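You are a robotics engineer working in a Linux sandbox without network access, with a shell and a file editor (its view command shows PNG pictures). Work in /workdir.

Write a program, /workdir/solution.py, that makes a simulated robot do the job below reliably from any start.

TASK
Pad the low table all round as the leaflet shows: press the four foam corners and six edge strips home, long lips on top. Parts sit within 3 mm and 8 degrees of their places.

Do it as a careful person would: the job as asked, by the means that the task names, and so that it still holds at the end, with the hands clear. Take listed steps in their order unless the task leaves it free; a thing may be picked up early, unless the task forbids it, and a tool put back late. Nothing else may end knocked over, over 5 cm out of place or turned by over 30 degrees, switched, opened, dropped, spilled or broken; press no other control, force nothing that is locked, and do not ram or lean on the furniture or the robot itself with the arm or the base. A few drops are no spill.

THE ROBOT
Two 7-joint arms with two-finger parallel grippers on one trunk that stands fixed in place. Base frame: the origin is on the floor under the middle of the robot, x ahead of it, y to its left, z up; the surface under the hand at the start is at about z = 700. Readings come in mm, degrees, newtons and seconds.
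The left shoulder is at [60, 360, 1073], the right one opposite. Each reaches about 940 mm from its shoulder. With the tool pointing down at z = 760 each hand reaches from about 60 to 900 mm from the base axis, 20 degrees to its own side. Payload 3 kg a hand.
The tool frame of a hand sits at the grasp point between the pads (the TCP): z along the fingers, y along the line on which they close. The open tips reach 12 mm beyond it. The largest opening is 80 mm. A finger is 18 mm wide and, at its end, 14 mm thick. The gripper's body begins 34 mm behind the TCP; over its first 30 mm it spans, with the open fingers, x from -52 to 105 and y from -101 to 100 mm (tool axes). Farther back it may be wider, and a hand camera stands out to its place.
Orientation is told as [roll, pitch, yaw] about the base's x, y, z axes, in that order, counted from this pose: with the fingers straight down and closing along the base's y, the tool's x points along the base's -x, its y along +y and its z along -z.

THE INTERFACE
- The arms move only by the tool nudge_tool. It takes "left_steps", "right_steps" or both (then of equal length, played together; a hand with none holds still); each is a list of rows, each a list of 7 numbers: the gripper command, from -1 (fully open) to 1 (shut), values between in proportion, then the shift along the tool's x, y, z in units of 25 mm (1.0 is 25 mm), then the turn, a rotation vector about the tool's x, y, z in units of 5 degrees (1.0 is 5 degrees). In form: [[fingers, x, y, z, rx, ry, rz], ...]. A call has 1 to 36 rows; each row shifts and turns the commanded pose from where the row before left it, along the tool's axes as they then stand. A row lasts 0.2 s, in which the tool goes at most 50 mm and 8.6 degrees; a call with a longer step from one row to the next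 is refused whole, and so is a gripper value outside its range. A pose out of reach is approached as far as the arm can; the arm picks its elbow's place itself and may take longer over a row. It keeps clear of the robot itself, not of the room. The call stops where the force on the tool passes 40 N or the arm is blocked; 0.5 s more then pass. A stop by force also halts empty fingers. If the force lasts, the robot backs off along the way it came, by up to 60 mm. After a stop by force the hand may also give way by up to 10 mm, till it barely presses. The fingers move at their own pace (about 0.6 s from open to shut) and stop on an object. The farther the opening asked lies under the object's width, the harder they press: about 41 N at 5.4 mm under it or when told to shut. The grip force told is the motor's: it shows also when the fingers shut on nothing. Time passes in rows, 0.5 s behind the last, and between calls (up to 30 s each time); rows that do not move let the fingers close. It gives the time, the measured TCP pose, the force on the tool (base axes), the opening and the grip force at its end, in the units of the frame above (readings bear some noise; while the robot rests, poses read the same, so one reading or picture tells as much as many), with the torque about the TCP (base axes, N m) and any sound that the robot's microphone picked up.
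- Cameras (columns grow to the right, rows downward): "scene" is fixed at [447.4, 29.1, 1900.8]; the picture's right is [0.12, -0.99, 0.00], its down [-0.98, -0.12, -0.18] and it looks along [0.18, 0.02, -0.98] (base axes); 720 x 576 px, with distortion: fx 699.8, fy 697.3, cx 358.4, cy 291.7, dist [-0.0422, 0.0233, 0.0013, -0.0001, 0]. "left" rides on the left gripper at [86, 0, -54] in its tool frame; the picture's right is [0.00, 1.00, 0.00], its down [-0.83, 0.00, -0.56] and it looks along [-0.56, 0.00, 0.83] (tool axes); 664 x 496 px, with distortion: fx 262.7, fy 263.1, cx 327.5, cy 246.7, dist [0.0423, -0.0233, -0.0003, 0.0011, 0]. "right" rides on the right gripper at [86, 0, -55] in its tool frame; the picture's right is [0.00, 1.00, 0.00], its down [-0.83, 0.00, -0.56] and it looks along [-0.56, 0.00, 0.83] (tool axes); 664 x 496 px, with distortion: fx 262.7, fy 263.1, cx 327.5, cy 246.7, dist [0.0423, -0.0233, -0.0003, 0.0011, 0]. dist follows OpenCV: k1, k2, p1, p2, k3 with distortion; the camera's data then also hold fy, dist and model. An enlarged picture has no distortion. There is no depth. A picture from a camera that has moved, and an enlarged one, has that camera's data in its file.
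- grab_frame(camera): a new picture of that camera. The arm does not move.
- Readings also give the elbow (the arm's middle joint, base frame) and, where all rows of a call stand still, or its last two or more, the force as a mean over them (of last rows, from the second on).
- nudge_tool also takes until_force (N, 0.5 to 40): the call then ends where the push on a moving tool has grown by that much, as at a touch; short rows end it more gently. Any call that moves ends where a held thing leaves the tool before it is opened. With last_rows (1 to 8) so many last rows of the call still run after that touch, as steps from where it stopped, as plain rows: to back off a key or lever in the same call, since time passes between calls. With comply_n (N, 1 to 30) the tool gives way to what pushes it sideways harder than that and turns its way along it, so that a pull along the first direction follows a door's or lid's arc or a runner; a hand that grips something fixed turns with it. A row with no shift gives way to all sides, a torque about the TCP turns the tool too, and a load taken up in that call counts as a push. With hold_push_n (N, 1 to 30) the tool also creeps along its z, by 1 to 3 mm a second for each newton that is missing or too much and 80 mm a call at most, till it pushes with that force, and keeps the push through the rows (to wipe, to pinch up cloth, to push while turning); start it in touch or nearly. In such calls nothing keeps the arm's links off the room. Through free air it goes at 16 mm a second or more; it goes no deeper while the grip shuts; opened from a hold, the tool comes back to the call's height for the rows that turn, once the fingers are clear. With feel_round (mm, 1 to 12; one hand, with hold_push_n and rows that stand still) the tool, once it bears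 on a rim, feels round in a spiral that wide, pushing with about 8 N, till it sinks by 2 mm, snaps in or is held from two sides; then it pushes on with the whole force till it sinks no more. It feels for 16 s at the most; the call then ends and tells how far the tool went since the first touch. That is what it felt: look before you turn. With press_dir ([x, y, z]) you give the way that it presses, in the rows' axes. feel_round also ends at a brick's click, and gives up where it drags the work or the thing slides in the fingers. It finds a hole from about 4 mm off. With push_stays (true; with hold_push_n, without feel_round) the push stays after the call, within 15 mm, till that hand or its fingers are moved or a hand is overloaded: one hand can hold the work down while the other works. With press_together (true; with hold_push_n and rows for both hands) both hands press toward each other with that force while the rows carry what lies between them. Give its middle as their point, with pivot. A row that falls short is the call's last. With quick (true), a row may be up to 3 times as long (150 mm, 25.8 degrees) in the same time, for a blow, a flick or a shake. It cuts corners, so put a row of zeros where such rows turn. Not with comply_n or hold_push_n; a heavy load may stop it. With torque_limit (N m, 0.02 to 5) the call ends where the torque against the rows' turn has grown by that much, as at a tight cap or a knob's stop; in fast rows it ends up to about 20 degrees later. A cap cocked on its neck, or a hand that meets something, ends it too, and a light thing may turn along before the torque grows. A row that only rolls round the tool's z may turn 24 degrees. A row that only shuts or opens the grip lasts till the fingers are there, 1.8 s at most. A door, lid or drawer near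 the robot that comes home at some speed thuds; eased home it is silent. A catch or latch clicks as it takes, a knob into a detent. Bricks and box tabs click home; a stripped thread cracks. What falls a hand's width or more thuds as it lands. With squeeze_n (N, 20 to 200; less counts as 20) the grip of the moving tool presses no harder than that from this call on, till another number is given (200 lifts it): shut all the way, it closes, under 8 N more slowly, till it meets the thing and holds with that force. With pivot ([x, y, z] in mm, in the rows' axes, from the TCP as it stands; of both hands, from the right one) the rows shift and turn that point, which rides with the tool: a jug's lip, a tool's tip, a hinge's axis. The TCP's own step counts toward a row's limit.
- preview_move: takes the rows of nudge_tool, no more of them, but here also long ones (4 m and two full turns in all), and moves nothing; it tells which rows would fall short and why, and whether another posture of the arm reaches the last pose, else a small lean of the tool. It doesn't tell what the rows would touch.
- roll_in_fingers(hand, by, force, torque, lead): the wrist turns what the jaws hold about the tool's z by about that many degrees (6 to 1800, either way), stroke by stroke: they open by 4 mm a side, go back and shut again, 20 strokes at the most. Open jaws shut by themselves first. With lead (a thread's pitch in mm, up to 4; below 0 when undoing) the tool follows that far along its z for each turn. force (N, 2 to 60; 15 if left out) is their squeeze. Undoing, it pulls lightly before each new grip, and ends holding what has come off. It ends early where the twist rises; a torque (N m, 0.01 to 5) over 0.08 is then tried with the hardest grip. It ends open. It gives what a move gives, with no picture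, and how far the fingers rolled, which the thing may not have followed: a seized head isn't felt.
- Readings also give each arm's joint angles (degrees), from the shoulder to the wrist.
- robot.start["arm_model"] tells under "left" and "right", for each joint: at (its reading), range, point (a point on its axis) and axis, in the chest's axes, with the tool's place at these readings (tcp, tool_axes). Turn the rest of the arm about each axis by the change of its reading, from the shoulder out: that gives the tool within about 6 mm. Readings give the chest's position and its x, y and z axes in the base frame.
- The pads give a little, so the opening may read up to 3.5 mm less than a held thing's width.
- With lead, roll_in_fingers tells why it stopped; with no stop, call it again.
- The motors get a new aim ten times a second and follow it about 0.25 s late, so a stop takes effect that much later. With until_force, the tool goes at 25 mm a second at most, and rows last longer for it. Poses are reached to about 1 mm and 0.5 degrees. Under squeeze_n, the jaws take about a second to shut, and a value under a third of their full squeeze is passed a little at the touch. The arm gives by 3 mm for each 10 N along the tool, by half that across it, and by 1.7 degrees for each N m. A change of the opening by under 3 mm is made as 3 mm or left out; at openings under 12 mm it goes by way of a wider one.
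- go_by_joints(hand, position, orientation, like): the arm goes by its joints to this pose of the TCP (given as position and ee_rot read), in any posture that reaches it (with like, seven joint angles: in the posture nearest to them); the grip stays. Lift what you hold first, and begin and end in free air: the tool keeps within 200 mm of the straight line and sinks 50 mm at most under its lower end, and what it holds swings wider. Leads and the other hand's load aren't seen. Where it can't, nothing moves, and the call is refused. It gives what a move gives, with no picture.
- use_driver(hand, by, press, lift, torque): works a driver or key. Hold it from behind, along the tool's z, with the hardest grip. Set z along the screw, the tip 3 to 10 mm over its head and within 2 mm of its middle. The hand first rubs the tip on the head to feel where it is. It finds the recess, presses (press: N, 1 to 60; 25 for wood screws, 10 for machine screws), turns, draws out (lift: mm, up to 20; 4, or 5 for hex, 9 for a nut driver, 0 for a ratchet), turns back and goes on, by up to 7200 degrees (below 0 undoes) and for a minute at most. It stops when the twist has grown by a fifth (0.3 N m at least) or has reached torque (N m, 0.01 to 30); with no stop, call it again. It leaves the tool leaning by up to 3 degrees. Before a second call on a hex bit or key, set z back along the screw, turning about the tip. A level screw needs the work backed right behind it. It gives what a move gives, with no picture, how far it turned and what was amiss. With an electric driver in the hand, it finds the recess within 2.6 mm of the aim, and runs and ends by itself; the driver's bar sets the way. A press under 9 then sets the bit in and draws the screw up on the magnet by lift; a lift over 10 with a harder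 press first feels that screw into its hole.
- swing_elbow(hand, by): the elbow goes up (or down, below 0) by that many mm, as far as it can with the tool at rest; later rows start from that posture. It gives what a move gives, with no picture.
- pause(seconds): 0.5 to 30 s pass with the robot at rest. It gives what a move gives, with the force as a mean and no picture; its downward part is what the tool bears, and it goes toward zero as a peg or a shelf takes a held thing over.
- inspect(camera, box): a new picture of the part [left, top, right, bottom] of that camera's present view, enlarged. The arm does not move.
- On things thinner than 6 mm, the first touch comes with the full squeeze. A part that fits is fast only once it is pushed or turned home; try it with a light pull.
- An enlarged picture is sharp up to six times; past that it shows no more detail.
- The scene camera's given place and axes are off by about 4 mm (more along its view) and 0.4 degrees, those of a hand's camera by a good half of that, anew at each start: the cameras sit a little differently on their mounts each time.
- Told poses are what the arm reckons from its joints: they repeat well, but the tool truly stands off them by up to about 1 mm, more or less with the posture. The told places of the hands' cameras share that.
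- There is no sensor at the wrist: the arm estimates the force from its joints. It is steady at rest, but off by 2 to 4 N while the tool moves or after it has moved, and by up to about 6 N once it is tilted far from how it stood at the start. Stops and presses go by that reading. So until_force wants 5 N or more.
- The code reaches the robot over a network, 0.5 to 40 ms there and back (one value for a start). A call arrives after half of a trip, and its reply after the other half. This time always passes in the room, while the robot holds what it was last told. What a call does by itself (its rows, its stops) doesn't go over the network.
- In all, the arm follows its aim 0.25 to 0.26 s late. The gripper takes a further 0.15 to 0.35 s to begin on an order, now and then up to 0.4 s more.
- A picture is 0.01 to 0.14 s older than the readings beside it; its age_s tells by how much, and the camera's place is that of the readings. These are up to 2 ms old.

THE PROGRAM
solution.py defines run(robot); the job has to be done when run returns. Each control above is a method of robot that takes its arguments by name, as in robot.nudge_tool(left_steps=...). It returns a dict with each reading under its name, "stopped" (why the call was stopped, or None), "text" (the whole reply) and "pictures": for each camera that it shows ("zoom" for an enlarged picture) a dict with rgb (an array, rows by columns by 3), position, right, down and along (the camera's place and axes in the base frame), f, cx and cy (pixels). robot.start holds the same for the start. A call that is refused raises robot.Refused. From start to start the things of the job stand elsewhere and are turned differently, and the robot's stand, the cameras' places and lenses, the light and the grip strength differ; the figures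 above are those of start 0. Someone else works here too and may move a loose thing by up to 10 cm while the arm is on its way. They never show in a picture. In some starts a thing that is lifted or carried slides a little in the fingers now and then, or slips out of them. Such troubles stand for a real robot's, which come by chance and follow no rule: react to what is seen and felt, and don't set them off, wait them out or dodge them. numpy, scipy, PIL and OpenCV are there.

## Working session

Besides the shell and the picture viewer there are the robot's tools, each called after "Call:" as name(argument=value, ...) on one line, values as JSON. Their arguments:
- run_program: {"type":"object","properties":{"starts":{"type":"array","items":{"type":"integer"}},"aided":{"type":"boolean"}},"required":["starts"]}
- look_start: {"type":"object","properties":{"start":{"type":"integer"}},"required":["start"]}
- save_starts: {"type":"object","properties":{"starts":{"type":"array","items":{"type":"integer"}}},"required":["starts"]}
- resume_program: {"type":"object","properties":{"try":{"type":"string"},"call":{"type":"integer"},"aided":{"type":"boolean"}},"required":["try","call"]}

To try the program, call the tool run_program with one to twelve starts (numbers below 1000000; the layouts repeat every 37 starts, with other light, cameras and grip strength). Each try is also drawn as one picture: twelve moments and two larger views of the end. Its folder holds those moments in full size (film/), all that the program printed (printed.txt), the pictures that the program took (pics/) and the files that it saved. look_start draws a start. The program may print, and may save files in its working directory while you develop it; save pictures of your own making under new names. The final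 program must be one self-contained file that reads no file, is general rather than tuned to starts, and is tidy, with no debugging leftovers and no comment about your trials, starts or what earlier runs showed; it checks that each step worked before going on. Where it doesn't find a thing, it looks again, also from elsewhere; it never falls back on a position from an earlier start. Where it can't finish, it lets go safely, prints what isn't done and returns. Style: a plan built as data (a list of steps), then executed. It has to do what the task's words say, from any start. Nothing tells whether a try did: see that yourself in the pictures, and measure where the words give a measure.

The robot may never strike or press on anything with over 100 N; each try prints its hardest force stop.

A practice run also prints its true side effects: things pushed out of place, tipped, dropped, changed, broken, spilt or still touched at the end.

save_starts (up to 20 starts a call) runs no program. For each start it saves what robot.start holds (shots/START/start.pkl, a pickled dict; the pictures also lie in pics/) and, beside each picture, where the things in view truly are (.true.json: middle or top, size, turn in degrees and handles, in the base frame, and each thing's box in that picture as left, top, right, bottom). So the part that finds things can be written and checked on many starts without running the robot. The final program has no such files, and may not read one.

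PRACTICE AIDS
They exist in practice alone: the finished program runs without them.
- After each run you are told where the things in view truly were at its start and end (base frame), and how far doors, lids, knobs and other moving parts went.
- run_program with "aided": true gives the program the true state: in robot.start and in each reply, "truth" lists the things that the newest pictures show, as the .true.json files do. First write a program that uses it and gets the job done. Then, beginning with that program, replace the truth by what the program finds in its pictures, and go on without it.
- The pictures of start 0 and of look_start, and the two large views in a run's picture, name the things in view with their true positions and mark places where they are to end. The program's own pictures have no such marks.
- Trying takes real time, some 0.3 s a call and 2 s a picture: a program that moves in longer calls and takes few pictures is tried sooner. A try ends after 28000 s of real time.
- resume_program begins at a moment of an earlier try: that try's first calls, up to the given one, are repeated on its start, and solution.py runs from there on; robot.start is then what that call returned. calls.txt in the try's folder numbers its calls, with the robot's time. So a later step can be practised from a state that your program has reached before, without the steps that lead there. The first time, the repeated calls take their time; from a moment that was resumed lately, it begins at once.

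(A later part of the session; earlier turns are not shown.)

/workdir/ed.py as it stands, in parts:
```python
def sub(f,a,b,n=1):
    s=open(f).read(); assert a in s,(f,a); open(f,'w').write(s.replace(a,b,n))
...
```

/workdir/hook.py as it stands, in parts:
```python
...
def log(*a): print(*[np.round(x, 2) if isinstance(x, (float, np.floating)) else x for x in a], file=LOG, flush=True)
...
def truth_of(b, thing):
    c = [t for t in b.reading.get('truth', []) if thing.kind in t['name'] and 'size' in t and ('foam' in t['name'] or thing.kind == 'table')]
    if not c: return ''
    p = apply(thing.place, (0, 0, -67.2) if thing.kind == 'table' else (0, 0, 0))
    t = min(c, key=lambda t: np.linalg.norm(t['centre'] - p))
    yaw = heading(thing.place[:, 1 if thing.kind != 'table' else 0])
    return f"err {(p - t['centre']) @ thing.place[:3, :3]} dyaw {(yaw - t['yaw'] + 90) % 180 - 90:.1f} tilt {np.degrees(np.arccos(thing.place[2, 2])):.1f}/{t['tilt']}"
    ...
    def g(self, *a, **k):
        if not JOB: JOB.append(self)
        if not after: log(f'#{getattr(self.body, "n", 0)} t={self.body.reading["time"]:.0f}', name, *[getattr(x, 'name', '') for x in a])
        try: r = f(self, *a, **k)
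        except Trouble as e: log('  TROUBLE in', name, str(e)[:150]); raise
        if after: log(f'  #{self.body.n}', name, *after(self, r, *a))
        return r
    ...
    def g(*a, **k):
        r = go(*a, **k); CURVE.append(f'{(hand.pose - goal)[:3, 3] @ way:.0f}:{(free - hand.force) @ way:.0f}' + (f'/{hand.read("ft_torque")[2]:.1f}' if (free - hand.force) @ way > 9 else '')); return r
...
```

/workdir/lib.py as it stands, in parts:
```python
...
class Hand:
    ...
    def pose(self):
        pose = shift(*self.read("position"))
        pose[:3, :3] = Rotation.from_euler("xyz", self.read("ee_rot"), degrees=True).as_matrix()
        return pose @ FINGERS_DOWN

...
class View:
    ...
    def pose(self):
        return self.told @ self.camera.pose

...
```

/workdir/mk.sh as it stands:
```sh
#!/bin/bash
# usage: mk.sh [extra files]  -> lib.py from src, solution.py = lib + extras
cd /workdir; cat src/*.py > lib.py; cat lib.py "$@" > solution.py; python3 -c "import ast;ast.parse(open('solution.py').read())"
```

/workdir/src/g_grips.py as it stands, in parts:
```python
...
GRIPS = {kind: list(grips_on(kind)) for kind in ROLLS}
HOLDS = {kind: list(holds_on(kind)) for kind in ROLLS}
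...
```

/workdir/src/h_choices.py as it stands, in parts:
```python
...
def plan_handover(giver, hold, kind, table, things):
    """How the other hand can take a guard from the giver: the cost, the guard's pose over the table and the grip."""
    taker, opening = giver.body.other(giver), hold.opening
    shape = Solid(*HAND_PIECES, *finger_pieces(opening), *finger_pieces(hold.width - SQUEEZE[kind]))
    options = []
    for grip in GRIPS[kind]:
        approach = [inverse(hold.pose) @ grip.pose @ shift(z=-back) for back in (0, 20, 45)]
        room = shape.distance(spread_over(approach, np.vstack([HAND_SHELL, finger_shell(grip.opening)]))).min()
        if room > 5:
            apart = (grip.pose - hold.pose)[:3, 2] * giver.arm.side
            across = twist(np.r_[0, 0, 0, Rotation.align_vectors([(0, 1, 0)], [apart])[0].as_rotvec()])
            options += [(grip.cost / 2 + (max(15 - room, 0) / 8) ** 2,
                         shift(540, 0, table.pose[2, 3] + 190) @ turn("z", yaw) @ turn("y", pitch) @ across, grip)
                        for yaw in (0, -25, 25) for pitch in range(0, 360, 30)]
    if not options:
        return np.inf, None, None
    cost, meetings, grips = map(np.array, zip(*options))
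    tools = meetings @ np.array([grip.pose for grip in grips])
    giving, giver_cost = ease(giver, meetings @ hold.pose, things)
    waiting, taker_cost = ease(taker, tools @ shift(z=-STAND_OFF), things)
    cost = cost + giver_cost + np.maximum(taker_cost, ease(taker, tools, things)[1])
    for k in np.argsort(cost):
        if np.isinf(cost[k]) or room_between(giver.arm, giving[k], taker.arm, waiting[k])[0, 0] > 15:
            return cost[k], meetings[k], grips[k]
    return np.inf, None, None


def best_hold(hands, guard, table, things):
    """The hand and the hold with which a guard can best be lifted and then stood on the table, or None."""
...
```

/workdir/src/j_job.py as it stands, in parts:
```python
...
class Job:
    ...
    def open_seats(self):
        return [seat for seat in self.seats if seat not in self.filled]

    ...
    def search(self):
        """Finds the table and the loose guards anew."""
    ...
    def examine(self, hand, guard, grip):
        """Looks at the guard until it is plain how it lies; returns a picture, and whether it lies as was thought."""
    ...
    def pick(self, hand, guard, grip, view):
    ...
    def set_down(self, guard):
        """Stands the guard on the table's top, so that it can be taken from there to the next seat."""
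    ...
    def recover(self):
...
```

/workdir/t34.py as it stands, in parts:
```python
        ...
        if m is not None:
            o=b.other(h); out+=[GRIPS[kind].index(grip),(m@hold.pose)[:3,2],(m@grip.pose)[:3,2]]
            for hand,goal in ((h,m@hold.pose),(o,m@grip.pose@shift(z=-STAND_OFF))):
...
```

```bash
cd /workdir && cat src/j_job.py | tail -n +291; cat src/i_room.py
```

```text
        self.check_grip(guard, self.room.look(giver))
        self.travel(taker, guard.place @ grip.pose @ shift(z=-STAND_OFF))
        views = [self.room.look(taker)]
        self.move(taker, guard.place @ grip.pose @ shift(z=-50), step=12)
        if not self.room.refit(guard, views + [self.room.look(taker)], (3, 3, 3, 4, 4, 4), (20, 10, 5, 3, 2)):
            raise Trouble(f"the {guard.kind} is not seen in the fingers")
        self.close_on(taker, guard, grip, guard.place @ grip.pose @ shift(z=-35))
        giver.open_to(guard.grip.opening)
        guard.carrier, guard.pose, guard.grip = taker, inverse(grip.pose), grip
        taker.squeeze_to(taker.asked)
        self.move(giver, giver.pose @ shift(z=-STAND_OFF), step=10)
        self.park(giver)
        self.check_grip(guard, self.room.look(taker))

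    def feel_grip(self, guard):
        if guard.carrier.lost_hold():
            raise Trouble(f"the {guard.kind} is not in the fingers")

    def check_grip(self, guard, view):
        self.feel_grip(guard)
        self.room.refit(guard, [view], (3, 3, 3, 6, 6, 6), (20, 10, 5, 3, 2))

    def let_go(self, guard, carrier, pose):
        hand = guard.carrier
        hand.open_to(guard.grip.opening)
        guard.carrier, guard.pose = carrier, pose
        self.move(hand, raised(hand.pose, HOVER), step=15)

    def set_down(self, guard):
        """Stands the guard on the table's top, so that it can be taken from there to the next seat."""
        spots = np.array(spots_on(self.table, guard.kind))
        others = [thing for thing in self.room.things if thing is not guard]
        if np.isinf(rate_spots(guard.carrier, spots, guard.kind, inverse(guard.pose), others)).all():
            self.hand_over(guard, others)
        hand = guard.carrier
        cost = rate_spots(hand, spots, guard.kind, inverse(guard.pose), others)
        spots, cost = spots[np.isfinite(cost)], cost[np.isfinite(cost)]
        if not len(spots):
            raise Trouble(f"there is no room to set the {guard.kind} down")
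        seat = next(seat for seat in self.open_seats if seat.kind == guard.kind)
        cost += rate_onward(self.hands, spots, seat, self.table, self.room.fixtures, others)
        cost += [(gap(guard.place, spot)[1] / 150) ** 2 for spot in spots]
        spot = spots[cost.argmin()]
        self.travel(hand, raised(spot @ inverse(guard.pose), 45))
        self.check_grip(guard, self.room.look(hand))
        goal = spot @ inverse(guard.pose)
        self.move(hand, raised(goal, 12), step=10)
        hand.go(raised(goal, 0.5), step=3, until_force=5)
        self.let_go(guard, None, guard.place)

    # ---- pressing it on

    def aim(self, guard, seat, out, up):
        return seat.at(self.table, out, up) @ shift(y=seat.leeway) @ inverse(guard.pose)

    def best_block(self, hand, blocks, other_postures):
        things = [thing for thing in self.room.things if thing.carrier not in self.hands]
        cost = rate_blocks(hand, blocks, other_postures, self.table, things).max(axis=0)
        if not np.isfinite(cost.min()):
            raise Trouble(f"there is no room for the {hand.name} hand at the table's edge")
        return blocks[cost.argmin()]

    def take_places(self, worker, poses, seat):
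        """Brings the working hand to the last of its poses, and the other hand over the opposite edge."""
        backer = self.body.other(worker)
        block = self.best_block(backer, seat.blocks, worker.arm.reach(poses)[0])
        backer.asked = block.opening
        places = [(backer, block.at(self.table, 8, HOVER)), (worker, poses[-1])]
        for first, second in (places, places[::-1]):
            self.travel(*first)
            if self.try_travel(*second):
                break
            self.park(first[0])
        else:
            raise Trouble("the hands are in each other's way")
        views = [self.room.look(backer), self.room.look(worker)]
        for guard in self.room.carried_by(worker):
            self.check_grip(guard, views[1])
        self.follow_table(views, 20)
        return block, views[1]

    def start_backing(self, hand, block):
        """Sets the fingers behind the edge, so that the table cannot slide away from a push."""
        self.block = hand, block
        self.move(hand, block.at(self.table, 8, 35))
        self.move(hand, block.at(self.table, 8), block.at(self.table, 2), step=5, until_force=10)
        hand.settle(block.at(self.table))

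    def stop_backing(self):
        (hand, block), self.block = self.block, None
        self.move(hand, shift(*8 * self.table.pose[:3, :3] @ block.outward) @ hand.pose, step=4)
        self.move(hand, raised(hand.pose, HOVER))

    def follow_table(self, views, within):
        before = self.table.pose
        if not self.room.find_table(views) or gap(before, self.table.pose)[0] > within:
            raise Trouble("the table is not where it was")

    def line_up(self, guard, seat, view):
        """Brings the long lip over the table's top, correcting by a picture at each stop."""
        hand, out = guard.carrier, OUTSIDE[seat.kind]
        views, before = [view], self.table.pose
        for stop in ((out, 25), (out, 2.5), (out - 11, 2.5), (LIP_OVER[seat.kind], 2.5)):
            self.move(hand, self.aim(guard, seat, *stop), step=5 if stop[1] < 9 else 12, until_force=10)
            if stop[1] < 9:
                hand.settle(self.aim(guard, seat, *stop), until_force=10)
            views.append(self.room.look(hand))
            self.check_grip(guard, views[-1])
            self.table.pose = before
            if not self.room.refit(self.table, views, (4, 4, 1.5, 0.5, 0.5, 1.5), focus=seat.at(self.table)[:3, 3]):
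                raise Trouble("the table has moved")

    def rest_on_top(self, hand, goal):
        """Lowers the long lip until it bears lightly on the table's top."""
        free, up = hand.force, self.table.pose[:3, 2]
        hand.go(goal, step=1, until_force=10)
        for _ in range(4):
            lacking = 4.0 - (hand.force - free) @ up
            if abs(lacking) < 2.2:
                break
            hand.go(shift(*-0.28 * lacking * up) @ hand.pose)
        return free

    def push_home(self, hand, goal, way, free):
        """Pushes to the goal and on until a snap is heard or the push is firm."""
        hand.go(shift(*((goal - hand.pose)[:3, 3] @ way - 9) * way) @ hand.pose, step=1.5, until_force=12)
        for _ in range(30):
            far = (hand.pose - goal)[:3, 3] @ way > 12
            if self.snapped or far or hand.lost_hold() or (free - hand.force) @ way > FIRMEST_PUSH:
                break
            hand.go(shift(*1.5 * way) @ hand.pose, step=0.8)
        if not self.snapped:
            hand.go(shift(*-min(4, 0.15 * (free - hand.force) @ way) * way) @ hand.pose, step=2)

    @property
    def snapped(self):
        return any("snap" in sound for sound in self.body.sounds)

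    def bring_to(self, seat):
        """Brings a guard, firmly held, over the seat; returns it, the other hand's block and a picture."""
        for _ in range(4):
            guard, relayed = self.fetch(seat)
            if not relayed:
                stops = ((0, 0), (OUTSIDE[seat.kind], 0), (OUTSIDE[seat.kind], HOVER))
                block, view = self.take_places(guard.carrier, [self.aim(guard, seat, *stop) for stop in stops], seat)
                if not slid(guard):
                    return guard, block, view
            self.set_down(guard)
        raise Trouble(f"the {seat.kind} keeps sliding in the fingers")

    def offer(self, seat):
        """Pushes a guard onto the table's edge and lets go of it."""
        guard, block, view = self.bring_to(seat)
        hand, way = guard.carrier, seat.at(self.table)[:3, 0]
        self.start_backing(self.body.other(hand), block)
        self.body.sounds.clear()
        try:
            self.line_up(guard, seat, view)
            free = self.rest_on_top(hand, self.aim(guard, seat, LIP_OVER[seat.kind], 0))
            self.push_home(hand, self.aim(guard, seat, 0, 0), way, free)
            if not self.snapped and not hand.lost_hold():
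                view = self.room.look(hand)
                self.check_grip(guard, view)
                self.room.refit(self.table, [view], (6, 6, 2, 1, 1, 3), focus=seat.at(self.table)[:3, 3])
                if (guard.place - seat.at(self.table))[:3, 3] @ way < -HOOKED:
                    raise Trouble(f"the {seat.kind} does not go onto the edge")
        except Trouble:
            hand.go(shift(*((self.aim(guard, seat, OUTSIDE[seat.kind], 0) - hand.pose)[:3, 3] @ way) * way) @ hand.pose, step=3)
            raise
        (self.filled if self.snapped else self.hooked)[seat] = guard
        self.let_go(guard, self.table, seat.pose)
        return hand

    def press(self, seat, hand):
        """Presses a guard that hangs on the edge home with the empty fingers."""
        guard, way = self.hooked[seat], seat.at(self.table)[:3, 0]
        presses = blocks_behind(seat.kind, seat.pose, table_with(Thing("table", shift()), [*seat.earlier, seat]))
        press = self.best_block(hand, presses, [self.body.other(hand).joints])
        hand.asked = press.opening
        if not self.block:
            block, _ = self.take_places(hand, [press.at(self.table), press.at(self.table, 16, HOVER)], seat)
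            self.start_backing(self.body.other(hand), block)
        elif not self.try_travel(hand, press.at(self.table, 16, HOVER)):
            raise Trouble("the hands are in each other's way")
        view = self.room.look(hand)
        self.follow_table([view], 25)
        if not self.room.refit(guard, [view], (6, 4, 3, 4, 8, 4)):
            self.room.guards.remove(self.hooked.pop(seat))
            raise Trouble(f"the {seat.kind} has come off the edge")
        self.move(hand, press.at(self.table, 16, 35))
        self.move(hand, press.at(self.table, 16), step=5, until_force=10)
        self.push_home(hand, press.at(self.table, -1.2), way, hand.force)
        if self.snapped:
            self.filled[seat], guard.pose = self.hooked.pop(seat), seat.pose
        self.move(hand, shift(*-10 * way) @ hand.pose, step=4)
        self.move(hand, raised(hand.pose, HOVER))
        if not self.snapped:
            raise Trouble(f"the {seat.kind} has not snapped on")

    def pad(self, seat):
        for hand in self.hands:
            if abs(np.degrees(hand.joints[2])) > 35 and not self.room.carried_by(hand):
                self.park(hand)
        if seat not in self.filled and seat not in self.hooked:
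            self.worker = self.offer(seat)
        if seat in self.hooked:
            self.press(seat, self.worker)
        if self.block:
            self.stop_backing()
        self.follow_table([self.room.look(self.worker)], 25)

    # ---- ending a step that went wrong, and the job

    def recover(self):
        if self.block:
            self.stop_backing()
        for hand in self.hands:
            if hand.lost_hold():
                hand.open_to(80)
                self.room.guards = [guard for guard in self.room.guards if guard.carrier is not hand]
        if self.held:
            self.set_down(self.held)
        if self.table:
            self.search()

    def withdraw(self):
        for hand in self.hands:
            self.park(hand)


def run(robot):
    job = Job(robot)
    plan = [("find the table and the guards", job.survey, ()),
            ("bring the table within reach", job.bring_within_reach, ()),
            *((f"press on {seat.name}", job.pad, (seat,)) for seat in job.seats),
            ("put the table back", job.put_table_back, ()),
            ("take the hands away", job.withdraw, ())]
    for number, (what, step, arguments) in enumerate(plan):
        for attempt in range(5):
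            try:
                if attempt:
                    job.recover()
                step(*arguments)
                break
            except Trouble as trouble:
                print(f"{what}: {trouble}")
        else:
            print("Not done:", "; ".join(what for what, *_ in plan[number:]))
            return


# ---------------------------------------------------------------- what the robot knows of the room

BENCH = 700.0
WANTED = {"strip": 6, "corner": 4}


class Room:
    def __init__(self, body):
        self.body = body
        self.cameras = {hand: Camera() for hand in body.hands}
        self.table = None
        self.guards = []
        self.fixtures = []

    @property
    def things(self):
        return [self.table, Thing("legs", shift(), self.table), *self.fixtures, *self.guards] if self.table else []

    def carried_by(self, carrier):
        return [guard for guard in self.guards if guard.carrier is carrier]

    def missing(self, kind):
        return WANTED[kind] - sum(guard.kind == kind for guard in self.guards)

    def on_top(self, pose):
        x, y, z = apply(inverse(self.table.pose), pose[:3, 3])
        return abs(x) < TOP_SIZE[0] / 2 and abs(y) < TOP_SIZE[1] / 2 and z > 0

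    def look(self, hand):
        picture = self.body.call("grab_frame", camera=hand.name)["pictures"][hand.name]
        return View(picture, self.cameras[hand], self.body.hands, hand)

    def refit(self, thing, views, doubt, reaches=(12, 6, 3, 2), focus=None):
        """Corrects the thing's pose by the pictures; leaves it and tells so if they do not show it there."""
        before = thing.pose
        share, count = fit({thing: doubt}, views, self.things, reaches, focus)
        if share < 0.5 or count < 20:
            thing.pose = before
            return False
        return True

    def find_table(self, views):
        known = self.table is not None
        self.table = self.table or Thing("table", shift(z=BENCH + TABLE_HEIGHT))
        if known and self.refit(self.table, views, (10, 10, 5, 3, 3, 5), (20, 10, 5, 3, 2)):
            return True
        before = self.table.pose
        chart = from_above(views, "yellow", before[2, 3], [])
        for pose in itertools.islice(matches(chart, self.table.solid, before[2, 3]), 3):
            self.table.pose = pose @ turn("z", 180 * (pose[:3, 0] @ before[:3, 0] < 0))
            if self.refit(self.table, views, (30, 30, 20, 8, 8, 8), (25, 12, 6, 3, 2)):
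                return True
        self.table.pose = before
        self.table = self.table if known else None
        return False

    def find_guards(self, views):
        """Looks for the missing guards round the table's feet and on its top."""
        top = self.table.pose[2, 3] + TOP_SIZE[2] / 2
        for ground, kind in itertools.product((top - TABLE_HEIGHT + 4, top), WANTED):
            if self.missing(kind):
                chart = from_above(views, "pink", ground + FOAM / 2, self.things)
                for pose in matches(chart, SOLIDS[kind], ground + FOAM / 2):
                    if self.missing(kind) and (ground < top or self.on_top(pose)):
                        found = self.identify(kind, pose, views)
                        self.guards += [guard for _, guard in sorted(found, key=lambda each: -each[0] - 0.25 * each[1].upright)[:1]]

    def identify(self, kind, pose, views, instead_of=None):
        """Tries each way of lying at this place; returns the guards that fit and how well, the best first."""
        others = [thing for thing in self.things if thing is not instead_of]
        level = shift(*pose[:3, 3]) @ turn("z", heading(pose[:, 1]) - 90)
        found = []
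        for roll, yaw in itertools.product(ROLLS[kind], (0, 180)):
            guard = Thing(kind, level @ turn("z", yaw) @ turn("y", roll))
            share, count = fit({guard: (12, 12, 12, 4, 4, 12)}, views, others + [guard], (8, 4, 2))
            alone = room_for(spread_over(guard.pose, 0.7 * guard.solid.points), [each for each in others if each in self.guards])[0] > 0
            if share > 0.62 and count >= 25 and alone:
                found.append((share, guard))
        return sorted(found, key=lambda each: -each[0])

    def turn_strips_alike(self):
        """From afar a strip hardly shows where it is open; until a closer look it counts as lying like most."""
        strips = [guard for guard in self.guards if guard.kind == "strip"]
        mouths = sum(strip.pose[:3, 0] for strip in strips)
        for strip in strips:
            strip.pose = strip.pose @ turn("z", 180 * (strip.pose[:3, 0] @ mouths < 0))

    def keep_off_leaflet(self):
        """The leaflet leans back from just behind the guards, between their two groups."""
        x, y, z = np.array([guard.pose[:3, 3] for guard in self.guards]).T
        self.fixtures = [Thing("leaflet", shift(x.max() + 80, (y.min() + y.max()) / 2, np.median(z) - FOAM / 2))]
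```

```bash
cd /workdir && cat src/c_body.py src/d_things.py src/f_routes.py src/ee_search.py; cat res.py
```

```text
# ---------------------------------------------------------------- moving

class Trouble(Exception):
    """A step has not gone as planned."""


def between(a, b, share):
    """The pose that lies this share of the straight way from a to b."""
    return a @ twist(share * untwist(inverse(a) @ b))


def divide(poses, step, degrees):
    """The way through the poses, after the first one, cut into short pieces."""
    way = []
    for a, b in zip(poses, poses[1:]):
        length, angle = gap(a, b)
        count = int(max(1, np.ceil(length / step), np.ceil(angle / degrees)))
        way += [between(a, b, (k + 1) / count) for k in range(count)]
    return way


def raised(pose, by):
    return shift(z=by) @ pose


class Body:
    """The robot's controls and its newest readings."""

    def __init__(self, robot):
        self.robot = robot
        self.reading = robot.start
        self.sounds = []
        self.last_stop = None
        self.hands = [Hand(self, "left"), Hand(self, "right")]

    def call(self, control, **arguments):
        try:
            self.reading = {**self.reading, **getattr(self.robot, control)(**arguments)}
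        except self.robot.Refused as refusal:
            raise Trouble(f"{control} was refused: {refusal}") from refusal
        self.sounds += [line for line in self.reading["text"].splitlines() if line.startswith("heard")]
        self.last_stop = self.reading["stopped"] or self.last_stop
        return self.reading

    def play(self, ways, **options):
        """Takes the hands along equally long ways; tells whether they got to the end."""
        rows = {f"{hand.name}_steps": hand.rows(way) for hand, way in ways.items()}
        for first in range(0, max(map(len, rows.values())), 36):
            piece = {name: steps[first:first + 36] for name, steps in rows.items()}
            if self.call("nudge_tool", **piece, **options)["stopped"]:
                return False
        return True

    def wait(self, seconds):
        self.call("pause", seconds=seconds)

    def other(self, hand):
        return self.hands[hand is self.hands[0]]


class Hand:
    def __init__(self, body, name):
        self.body, self.name = body, name
        self.arm = Arm(body.reading, name)
        self.asked = float(np.clip(self.opening, 0, 80))
        self.squeezing = False

    def read(self, what):
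        return np.array(self.body.reading[f"{self.name}_{what}"], float)

    @property
    def pose(self):
        pose = shift(*self.read("position"))
        pose[:3, :3] = Rotation.from_euler("xyz", self.read("ee_rot"), degrees=True).as_matrix()
        return pose @ FINGERS_DOWN

    @property
    def joints(self):
        return np.radians(self.read("joint angles"))

    @property
    def force(self):
        return self.read("ft_force")

    @property
    def opening(self):
        return float(self.read("opening"))

    def rows(self, way):
        steps = [untwist(inverse(a) @ b) for a, b in zip([self.pose] + way, way)]
        return [[1 - self.asked / 40, *map(float, s[:3] / 25), *map(float, np.degrees(s[3:]) / 5)] for s in steps]

    def lost_hold(self):
        """Whether squeezing fingers feel nothing; squashed foam lets the force flicker, so it is read more than once."""
        for _ in range(3):
            if not self.squeezing or self.read("gripper_force") > 0.9:
                return False
            self.body.wait(0.5)
        return True

    def follow(self, way, **options):
        """Goes along the way, and on after a stop for a load that has only stirred in the fingers."""
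        for _ in range(5):
            if self.body.play({self: way}, **options):
                return True
            if "left the tool" not in self.body.last_stop or self.lost_hold():
                break
            reached = int(np.argmin([sum(gap(self.pose, pose)) for pose in way]))
            way = divide([self.pose, way[reached]], 20, 6) + way[reached + 1:]
        return False

    def go(self, *poses, step=30, **options):
        return self.follow(divide([self.pose, *poses], step, 8), **options)

    def settle(self, pose, **options):
        """Takes out the last millimetre that the arm's joints leave."""
        for _ in range(4):
            length, angle = gap(self.pose, pose)
            if length < 0.4 and angle < 0.4 or not self.go(between(self.pose, pose, 0.8), **options):
                break

    def go_by_joints(self, pose, joints):
        angles = Rotation.from_matrix((pose @ inverse(FINGERS_DOWN))[:3, :3]).as_euler("xyz", degrees=True)
        return not self.body.call("go_by_joints", hand=self.name, position=pose[:3, 3].tolist(),
                                  orientation=angles.tolist(), like=np.degrees(joints).tolist())["stopped"]

    def open_to(self, width):
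        self.asked, self.squeezing = float(np.clip(width, 0, 80)), False
        self.body.play({self: [self.pose]}, squeeze_n=20)

    def squeeze_to(self, width):
        """Shuts the fingers and waits until the foam has given way."""
        self.open_to(width)
        self.squeezing = True
        for _ in range(6):
            before = self.opening
            self.body.wait(0.5)
            if abs(self.opening - before) < 0.3 and self.opening < width + 4:
                break


# ---------------------------------------------------------------- the things of the job

class Solid:
    """A union of convex pieces, each given by its corners."""

    def __init__(self, *pieces):
        hulls = [ConvexHull(piece) for piece in pieces]
        planes = [np.unique(hull.equations.round(4), axis=0) for hull in hulls]
        self.planes = np.array([np.resize(each, (max(map(len, planes)), 4)) for each in planes], np.float32)
        self.points = np.vstack([hull.points[hull.vertices] for hull in hulls])
        self.low, self.high = self.points.min(axis=0), self.points.max(axis=0)
        edges = [(hull.points[np.delete(hull.simplices[a], k)], hull.equations[[a, b]])
                 for hull in hulls for (a, k), b in np.ndenumerate(hull.neighbors)
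                 if a < b and hull.equations[a, :3] @ hull.equations[b, :3] < 0.99999]
        self.edges, self.sides = map(np.array, zip(*edges))

    def hit(self, eye, rays):
        """How far along each ray the solid begins, and its normal there."""
        depth, normals = np.full(len(rays), np.inf), np.zeros((len(rays), 3))
        with np.errstate(divide="ignore", invalid="ignore"):
            ends = np.stack([(self.low - eye) / rays, (self.high - eye) / rays])
            near = np.flatnonzero(np.maximum(ends.min(axis=0).max(axis=1), 0) < ends.max(axis=0).min(axis=1))
            slopes = np.tensordot(rays[near].astype(np.float32), self.planes[..., :3], (1, 2))
            crossings = -(self.planes @ np.append(eye, 1).astype(np.float32)) / slopes
        entries = np.where(slopes < 0, crossings, -np.inf)
        inside = entries.max(axis=2)
        inside[(inside > np.where(slopes > 0, crossings, np.inf).min(axis=2)) | (inside < 0)] = np.inf
        piece, each = inside.argmin(axis=1), np.arange(len(near))
        depth[near] = inside[each, piece]
        normals[near] = self.planes[piece, entries[each, piece].argmax(axis=1), :3]
        return depth, normals

    def distance(self, points):
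        """About how far each point lies outside."""
        far = np.linalg.norm(np.maximum(np.maximum(self.low - points, points - self.high), 0), axis=-1)
        near = far < 15
        inside = np.tensordot(points[near], self.planes[..., :3], (1, 2)) + self.planes[..., 3]
        far[near] = np.maximum(inside.max(axis=2).min(axis=1), np.where(far[near] > 0, far[near], -np.inf))
        return far

    def outline(self, eye):
        """The edges on the pieces' outlines as seen from the eye, and the way out of the piece at each."""
        facing = self.sides @ np.append(eye, 1) > 0
        chosen = facing[:, 0] != facing[:, 1]
        return self.edges[chosen], self.sides[chosen, :, :3].sum(axis=1)


# The section of the foam as three convex pieces; the first number grows towards the mouth.
SECTION = [[(-16.5, 5.9), (-14.3, 9.9), (-12.0, 12.8), (-9.8, 14.5), (-7.0, 15.9), (-3.7, 16.8), (0.3, 17.2),
            (4.2, 17.0), (8.5, 16.4), (12.4, 15.1), (16.5, 12.3), (17.2, 10.2), (15.9, 8.1), (13.8, 6.5), (8.6, 5.9)],
           [(-16.5, 5.9), (-17.2, 0.0), (-16.7, -5.9), (-6.5, -5.9), (-6.5, 5.9)],
           [(-16.7, -5.9), (-16.0, -9.6), (-14.2, -13.5), (-12.5, -16.1), (-10.4, -17.2), (2.1, -17.2), (3.6, -16.1),
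            (5.0, -14.1), (5.7, -11.1), (5.0, -8.8), (3.3, -7.0), (1.0, -5.9)]]
FOAM = 34.4
STRIP_LENGTH, LEG_LENGTH = 139.0, 66.0
CORNER_TIP = -37.7
TOP_SIZE, TOP_ROUNDING = np.array([391.0, 250.5, 11.6]), 13.0
TABLE_HEIGHT = 146.0


def corner_piece(section, leg):
    """One convex piece of one leg, from its end face round to the mitre."""
    bend, points = 10.9, []
    for u, z in section:
        inset = u + FOAM / 2
        points.append((LEG_LENGTH, inset, z))
        if inset >= bend:
            points.append((inset, inset, z))
        else:
            points += [(bend - (bend - inset) * np.sin(a), bend - (bend - inset) * np.cos(a), z)
                       for a in np.radians([0, 22.5, 45])]
    return apply(shift(CORNER_TIP) @ turn("z", 45), np.array(points) * (1, -1, 1)) * (1, leg, 1)


def table_top():
    arc = np.radians(np.linspace(0, 90, 5))
    quarter = TOP_SIZE[:2] / 2 - TOP_ROUNDING + TOP_ROUNDING * np.c_[np.cos(arc), np.sin(arc)]
    quarter = np.c_[quarter, np.full(5, TOP_SIZE[2] / 2)]
    return Solid(np.vstack([quarter * signs for signs in itertools.product((1, -1), repeat=3)]))


SOLIDS = {"strip": Solid(*[[(u, y * STRIP_LENGTH / 2, z) for u, z in piece for y in (1, -1)] for piece in SECTION]),
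          "corner": Solid(*[corner_piece(piece, leg) for piece in SECTION for leg in (1, -1)]),
          "table": table_top(),
          "legs": Solid(box_points((-150, -85, TOP_SIZE[2] / 2 - TABLE_HEIGHT), (150, 85, 0), 300)),
          "leaflet": Solid([(x, y, z) for x, z in ((0, 0), (300, 0), (170, 260)) for y in (-220, 220)]),
          "floor": Solid(box_points((300, -2000, -100), (2000, 2000, 0), 4000))}


@dataclass(eq=False)
class Thing:
    """Something with a pose, which counts from what carries it: a hand, the table or the room."""
    kind: str
    pose: np.ndarray
    carrier: object = None
    grip: object = None

    @property
    def colour(self):
        return {"table": "yellow", "strip": "pink", "corner": "pink"}.get(self.kind)

    @property
    def solid(self):
        return SOLIDS[self.kind]

    @property
    def upright(self):
        return self.place[2, 2] > 0.9

    @property
    def place(self):
        return self.pose if self.carrier is None else self.carrier.pose @ self.pose


# ---------------------------------------------------------------- keeping clear

def spread_over(poses, points):
    """The points of a frame at each of its poses."""
    poses = np.asarray(poses).reshape(-1, 4, 4)
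    return np.einsum("nij,pj->npi", poses[:, :3, :3], points) + poses[:, None, :3, 3]


def apply_each(poses, point):
    return spread_over(poses, [point])[:, 0]


def room_for(points, things, radii=0.0):
    """For each row of points, the least distance to any of the things."""
    room = np.full(len(points), 1e3)
    for thing in things:
        room = np.minimum(room, (thing.solid.distance(apply(inverse(thing.place), points)) - radii).min(axis=1))
    return room


def room_for_arm(arm, poses, joints, things):
    """The least distance of the gripper's body and of the arm's links from the things."""
    links = arm.beads[:, 3] > 45
    return np.minimum(room_for(spread_over(poses, HAND_SHELL), things),
                      room_for(arm.spheres(joints)[:, links], things, arm.beads[links, 3]))


def room_between(arm, joints, other, other_joints):
    """The least distance between two arms, for each pair of their postures."""
    theirs = other.spheres(other_joints)
    radii = arm.beads[:, 3, None] + np.tile(other.beads[:, 3], len(theirs))
    return np.array([(cdist(mine, theirs.reshape(-1, 3)) - radii).min(axis=0).reshape(len(theirs), -1).min(axis=1)
                     for mine in arm.spheres(joints)])


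def swing(start, goal, long_way):
    """Poses from start to goal, turning about the upright either way round."""
    first, last = heading(start[:3, 1]), heading(goal[:3, 1])
    yaw = wrap(last - first)
    yaw -= 360 * np.sign(yaw) * long_way
    unturned = shift(*goal[:3, 3]) @ turn("z", -yaw) @ shift(*-goal[:3, 3]) @ goal
    length, angle = gap(start, unturned)
    count = int(np.ceil(max(length / 40, (abs(yaw) + angle) / 8, 1)))
    way = [between(start, unturned, (k + 1) / count) for k in range(count)]
    for k, pose in enumerate(way):
        pose[:3, :3] = turn("z", yaw * (k + 1) / count)[:3, :3] @ pose[:3, :3]
    return way


def follow(arm, way, joints):
    """The postures along a way, or None where the arm cannot follow it."""
    postures = []
    for pose in way:
        joints, there = arm.solve(pose, joints, rounds=6, elbow_up=0)
        if not there[0] or arm.slack(joints)[0] < 3:
            return None
        postures.append(joints[0])
    return np.array(postures)


def routes(arm, start, goal, cruise):
    """Ways up from the start, across and down to the goal, the plainest first."""
    side = arm.points[0] * (1, 0.9, 1) + (430, 0, 0)
    for extra, detour in ((0, False), (-40, False), (90, False), (0, True), (200, False), (120, True)):
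        up, over = (raised(pose, max(cruise + extra - pose[2, 3], 0)) for pose in (start, goal))
        for long_way in (False, True):
            across = swing(up, over, long_way)
            if detour:
                middle = across[len(across) // 2]
                middle = shift(*(side - middle[:3, 3]) * (1, 1, 0)) @ middle
                across = swing(up, middle, False) + swing(middle, over, False)
            yield divide([start, up], 35, 8) + across + divide([over, goal], 35, 8)


def plan_route(hand, goal, cruise, things):
    """A way to the goal that keeps the arm and its load off the things and the other arm, or None."""
    other = hand.body.other(hand)
    held = [thing for thing in things if thing.carrier is hand]
    others = [thing for thing in things if thing.carrier is not hand]
    load = np.vstack([finger_shell(hand.asked)] + [apply(thing.pose, thing.solid.points) for thing in held])
    for way in routes(hand.arm, hand.pose, goal, cruise):
        poses = [hand.pose] + way
        joints = follow(hand.arm, poses, hand.joints)
        if joints is not None:
            rooms = (room_between(hand.arm, joints, other.arm, other.joints)[:, 0],
                     room_for_arm(hand.arm, poses, joints, others), room_for(spread_over(poses, load), others))
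            if all(room.min() > min(20, room[0] - 4, room[-1] - 4) for room in rooms) and rooms[0][-1] > 8:
                return way
    return None


# ---------------------------------------------------------------- searching

CELL = 4.0
CELLS = np.stack(np.meshgrid(np.arange(220, 1040, CELL), np.arange(-680, 760, CELL), indexing="ij"), axis=-1)


def from_above(views, colour, level, things):
    """A map of a level plane: 1 where the pictures show the colour, -1 where they do not, 0 where it is hidden."""
    cells = np.c_[CELLS.reshape(-1, 2), np.full(CELLS[..., 0].size, level)]
    votes, voters = np.zeros(len(cells)), np.zeros(len(cells))
    for view in views:
        seen = apply(inverse(view.pose), cells)
        pixels = view.pixels(seen)
        shown = np.flatnonzero(view.inside(pixels) & (seen[:, 2] > 50))
        shown = shown[view.robot_depth(view.rays(pixels[shown])) > seen[shown, 2]]
        if things:
            shown = shown[view.render(pixels[shown], things)[0] > seen[shown, 2] + 20]
        weight = 1 / seen[shown, 2] ** 2
        votes[shown] += weight * (2 * view.read(view.colours[colour], pixels[shown]) - 1)
        voters[shown] += weight
    return np.float32(votes / np.maximum(voters, 1e-12)).reshape(CELLS.shape[:2])


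def matches(chart, solid, level):
    """The places on the map where the solid's outline from above fits, the best first."""
    size = int(np.linalg.norm(solid.high) / CELL) + 7
    cells = CELL * np.mgrid[-size:size + 1, -size:size + 1].reshape(2, -1).T
    yaws = np.arange(0, 360, 240 / size)
    scores = []
    for yaw in yaws:
        depth = cast(solid, shift(z=1e4) @ turn("z", yaw), np.c_[cells / 1e4, np.ones(len(cells))])[0]
        inside = np.float32(np.isfinite(depth)).reshape(2 * size + 1, -1)
        around = cv2.dilate(inside, np.ones((11, 11))) - cv2.dilate(inside, np.ones((5, 5)))
        scores.append(cv2.filter2D(chart, -1, 0.6 * inside / inside.sum() - 0.4 * around / around.sum()))
    yaws, scores = yaws[np.argmax(scores, axis=0)], np.max(scores, axis=0)
    while scores.max() > 0.4:
        spot = np.unravel_index(scores.argmax(), scores.shape)
        yield shift(*CELLS[spot], level) @ turn("z", yaws[spot])
        scores[np.linalg.norm(CELLS - CELLS[spot], axis=2) < 32] = 0
"""usage: res.py run look script  -> solution.py that restores the job's state at that look and runs script's test(job)"""
import sys, pickle, base64, subprocess, re
run, n, script = sys.argv[1], int(sys.argv[2]), sys.argv[3]
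R = {r['n']: r for r in pickle.load(open(f'runs/{run}/rec.pkl', 'rb'))}
r = R[max(k for k in R if k <= n)]
first = next(iter(R.values()))['reading']
state = dict(r, reading=None, model=first['arm_model'], n=n)
def plain(x):
    import numpy as np
    if isinstance(x, np.ndarray): return ('A', x.tolist())
    if isinstance(x, np.generic): return x.item()
    if isinstance(x, dict): return {k: plain(v) for k, v in x.items()}
    if isinstance(x, (list, tuple)): return [plain(v) for v in x]
    return x
open('restore.py', 'w').write(f'''
def unplain(x):
    if isinstance(x, tuple): return np.array(x[1])
    if isinstance(x, dict): return {{k: unplain(v) for k, v in x.items()}}
    if isinstance(x, list): return [unplain(v) for v in x]
    return x
STATE = unplain({plain(state)!r})
def restored(robot):
    robot.start['arm_model'] = STATE['model']
    job = Job(robot); room = job.room; H = {{h.name: h for h in job.hands}}; T = STATE['things']; job.body.n = STATE['n']
    JOB.append(job)
    for k, (p, c) in STATE['cams'].items(): room.cameras[H[k]].pose, room.cameras[H[k]].cast = p, c
    room.table = Thing('table', T[0][1])
    room.guards = [Thing(k, p, {{'table': room.table, **H}}.get(c), w and (Grip(*w, 0) if isinstance(w, list) else Grip(inverse(p), w, 0))) for k, p, c, w in T[2:] if k != 'leaflet']
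    room.fixtures = [Thing(k, p) for k, p, c, w in T[2:] if k == 'leaflet']
    for g in room.carried_by(room.table): job.filled[min(job.seats, key=lambda s: gap(s.pose, g.pose)[0])] = g
    job.home = STATE.get('home', room.table.pose)
    for h in job.hands:
        held = room.carried_by(h)
        h.asked = STATE['asked'][h.name] if 'asked' in STATE else held[0].width - 6.5 if held else h.opening
        h.squeezing = bool(held)
    return job
def run(robot):
    try: test(restored(robot))
    except Exception: log(traceback.format_exc()); raise
    finally: pickle.dump(REC, open('rec.pkl', 'wb'))
''')
subprocess.run(['./mk.sh', 'hook.py', 'restore.py', script])
```

```bash
cd /workdir && cat ed.py && cat > e7.py <<'EOF'
from ed import *
sub('src/h_choices.py', '''    for grip in GRIPS[kind]:
        approach''', '''    for grip in GRIPS[kind] + [each for each in HOLDS[kind] if each.pose[2, 2] < -0.8]:
        approach''')
EOF
python3 e7.py && ./mk.sh hook.py && sed -i 's/GRIPS\[kind\].index(grip)/(GRIPS[kind]+HOLDS[kind]).index(grip)/' t34.py && time timeout 500 python3 t34.py 1 2>&1 | cut -c1-220
```

```text
def sub(f,a,b,n=1):
    s=open(f).read(); assert a in s,(f,a); open(f,'w').write(s.replace(a,b,n))
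def cut(f,a,b,new):
    s=open(f).read(); i=s.index(a); j=s.index(b,i) if b else len(s); open(f,'w').write(s[:i]+new+s[j:])
A,B,C,D,E,EE,F,G,H,I,J=['src/'+n+'.py' for n in 'a_geometry b_arms c_body d_things e_sight ee_search f_routes g_grips h_choices i_room j_job'.split()]
strip 64 [782.7 410.2] 72 left 163 0.1 1 s 64 [ 0.4 -0.4 -0.8] [-0.1  0.5 -0.8] [0, 2] [0, 2]
strip 64 [ 559.1 -189.3] 28 right 132 0.1 1 s 95 [-0.   0.6 -0.8] [-0.5 -0.4 -0.8] [0, 2] [0, 2]
strip 64 [642.4 393.9] 1 left 132 0.1 1 s 95 [-0.7 -0.3 -0.7] [-0.3  0.7 -0.7] [0, 2] [0, 2]
strip 64 [638.4 436.2] 14 left 132 0.1 1 s 95 [-0.7 -0.3 -0.7] [-0.3  0.7 -0.7] [0, 2] [0, 2]
strip -86 [608.7 408.8] -125 left 192 0.6 1 s 81 [-0.6 -0.8  0.3] [-0.6  0.8  0.3] [0, 2] [0, 2]
strip -86 [521.2 426.7] 0 left 252 0.6 1 s 51 [-0.6 -0.8  0.3] [-0.6  0.8  0.3] [0, 2] [0, 2]
strip -86 [619.8 527.3] 76 left 192 0.6 0 s 81 [-0.6 -0.8  0.3] [-0.6  0.8  0.3] [9] [0, 2]
strip -86 [703.7 465.8] -170 left 193 0.6 0 s 110 [-0.4 -0.8 -0.5] [-0.4  0.8 -0.5] [0, 2] [0, 2]
strip -170 [ 789.5 -202.2] 132 right 342 0.0 4 s 36 [-0.1  1.  -0. ] [-0.1 -1.  -0. ] [7, 11] [0, 2]
strip -170 [668.2 498.7] -49 left 282 0.0 3 s 97 [-0.1 -1.  -0. ] [-0.1  1.  -0. ] [0, 2] [0, 2]
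strip -170 [ 463.9 -204. ] -105 left 282 0.0 3 s 97 [-0.1 -1.  -0. ] [-0.1  1.  -0. ] [0, 2] [0, 2]
strip -170 [ 471.8 -219.8] 37 left 283 0.0 3 s 67 [ 0.  -1.  -0.1] [ 0.   1.  -0.1] [0, 2] [0, 2]
corner 180 [541.  507.6] -87 left 72 0.0 2 s 74 [-0. -1.  0.] [ 0.  1. -0.] [0, 2] [0, 2]
corner 180 [ 628.8 -235.4] 143 right 73 0.0 2 s 74 [-0.  1. -0.] [ 0. -1.  0.] [1, 3] [0, 2]
corner 180 [ 689.2 -240.2] 159 right 72 0.0 2 s 75 [0. 1. 0.] [-0. -1. -0.] [0, 2] [0, 2]
corner 180 [ 730.8 -156.8] 119 right 73 0.0 2 s 74 [-0.  1. -0.] [ 0. -1.  0.] [0, 2] [0, 2]
real	1m6.221s
user	1m0.421s
sys	0m1.324s
```

```bash
cd /workdir && cat > x5.py <<'EOF'


def test(job):
    seat = job.open_seats[0]
    for attempt in range(3):
        try:
            job.recover()
            log('loose', *[(g.kind, g.pose[:3, 3], truth_of(job.body, g)) for g in job.loose])
            odd = min(job.loose, key=lambda g: g.pose[2, 2])
            found = best_hold(job.hands, odd, job.table, job.room.things)
            hand, hold = found
            hand.asked = hold.opening
            view, ok = job.examine(hand, odd, hold)
            if ok:
                job.pick(hand, odd, hold, view)
                job.set_down(odd)
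                job.search()
                log('loose', *[(g.kind, g.pose[:3, 3], truth_of(job.body, g)) for g in job.loose])
                return
        except Trouble as t:
            log('T', t)
EOF
python3 res.py 030_start10 234 x5.py; cat br.sh; W=170 ./br.sh runs/030_start10 | tail -30
```

```text
#!/bin/bash
# brief log of a run: br.sh dir
grep -v " fit \| park \|rest_on_top\| both \|TROUBLE in [^p]\|heard: snap" $1/log.txt | sed 's/  */ /g;s/the commanded pose.*\(\[[^]]*\] \[[^]]*\] \[[^]]*\]\)$/\1/;s/the force on the tool changed by as much as was asked/touch/;s/ of the / /' | cut -c1-${W:-230}
#161 t=232 recover
#165 t=236 search
#169 t=246 pad one strip first long side
 #169 choose right [ 767.6 -153.3 733.6] grip 10 
 #171 examine True err [-0.6 -0.8 3.8] dyaw -0.4 tilt 2.6/90 0.94 0.8 0.8 0.85 0.77 0.79
 #186 take_places block 2 err [2.1 0.1 1.9] dyaw -0.6 tilt 2.7/3
 #217 push_home True past 0.16 F -4.3 [-0.8 -4.3 4.3] hold [-3.3 -0.1 0.6] curve -9:1 -7:3 -7:2 -4:2 -3:2 -2:3 -1:4 0:5
#222 t=310 pad the other strip first long side
 #224 by joints [-17.9 -5.4 2.1 123.6 0.3 61.5 -81.1] 316.3
 #224 choose right [ 832.4 -155. 733.2] grip 10 
 #226 examine True err [-0.1 -0.5 2.7] dyaw -0.3 tilt 2.2/90 0.89 0.8 0.83 0.86 0.74 0.78
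 TROUBLE in pad the strip is not where it was
#228 t=323 recover
#228 t=323 search
#232 t=332 pad the other strip first long side
 #232 choose right [ 752.1 -117. 731.1] grip 11 
 #234 examine False err [ 1.7 -1.9 0.6] dyaw -0.0 tilt 91.4/176 0.8 0.78 0.78 0.72 0.82 0.95
 TROUBLE in pad no strip can be brought there
#234 t=339 recover
#234 t=339 search
#238 t=346 pad the other strip first long side
 TROUBLE in pad no strip can be brought there
#238 t=346 recover
#238 t=346 search
#242 t=350 pad the other strip first long side
 TROUBLE in pad no strip can be brought there
#242 t=350 recover
#242 t=350 search
#246 t=354 pad the other strip first long side
 TROUBLE in pad no strip can be brought there
```

Call:
resume_program(try="030_start10", call=234, aided=true)

```text
start 10: the program ran to its end; ended at 471 s after 70 calls; force stops 0; side effects: none; picture: runs/032_start10/film.png
truly, at the start (base frame, mm): low table middle [650.0, 153.0, 780.0], turned -8.0 degrees; foam corner piece middle [668.0, 455.0, 732.0], turned 41.0 degrees; foam corner piece middle [667.0, -106.0, 732.0], turned 44.0 degrees; foam corner piece middle [667.0, -204.0, 732.0], turned 47.0 degrees; foam corner piece middle [666.0, 549.0, 732.0], turned 50.0 degrees; foam edge strip middle [761.0, 515.0, 732.0], turned -88.0 degrees; foam edge strip middle [761.0, -155.0, 732.0], turned -93.0 degrees; foam edge strip middle [833.0, 515.0, 732.0], turned -91.0 degrees; foam edge strip middle [833.0, -155.0, 732.0], turned -88.0 degrees; foam edge strip middle [905.0, 514.0, 732.0], turned -93.0 degrees; foam edge strip middle [905.0, -155.0, 732.0], turned -91.0 degrees
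truly, at the end (base frame, mm): low table middle [555.0, 161.0, 780.0], turned 4.0 degrees; foam corner piece middle [668.0, 455.0, 732.0], turned 41.0 degrees; foam corner piece middle [379.0, 39.0, 837.0], turned -41.0 degrees; foam corner piece middle [738.0, 63.0, 857.0], turned 49.0 degrees; foam corner piece middle [666.0, 549.0, 732.0], turned 50.0 degrees; foam edge strip middle [761.0, 515.0, 732.0], turned -88.0 degrees; foam edge strip middle [629.0, 46.0, 851.0], turned 4.0 degrees; foam edge strip middle [833.0, 515.0, 732.0], turned -91.0 degrees; foam edge strip middle [545.0, 176.0, 870.0], turned -155.0 degrees; foam edge strip middle [905.0, 514.0, 732.0], turned -93.0 degrees; foam edge strip middle [905.0, -155.0, 732.0], turned -91.0 degrees; spray bottle trigger middle [884.0, -581.0, 925.0], turned to -0.0 degrees (shut 0.0, open 20.0); spray bottle middle [890.0, -545.0, 835.0], turned 80.0 degrees; spare corner guard middle [659.0, -439.0, 719.0], turned -134.0 degrees; guard tray middle [705.0, -495.0, 717.0], turned -90.0 degrees; spare corner guard middle [752.0, -553.0, 719.0], turned 44.0 degrees
truly, parts that move: spray bottle trigger turns from 0 (shut) to 20 (open) degrees: -0 at the start, -0 to -0 on the way, -0 at the end
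```

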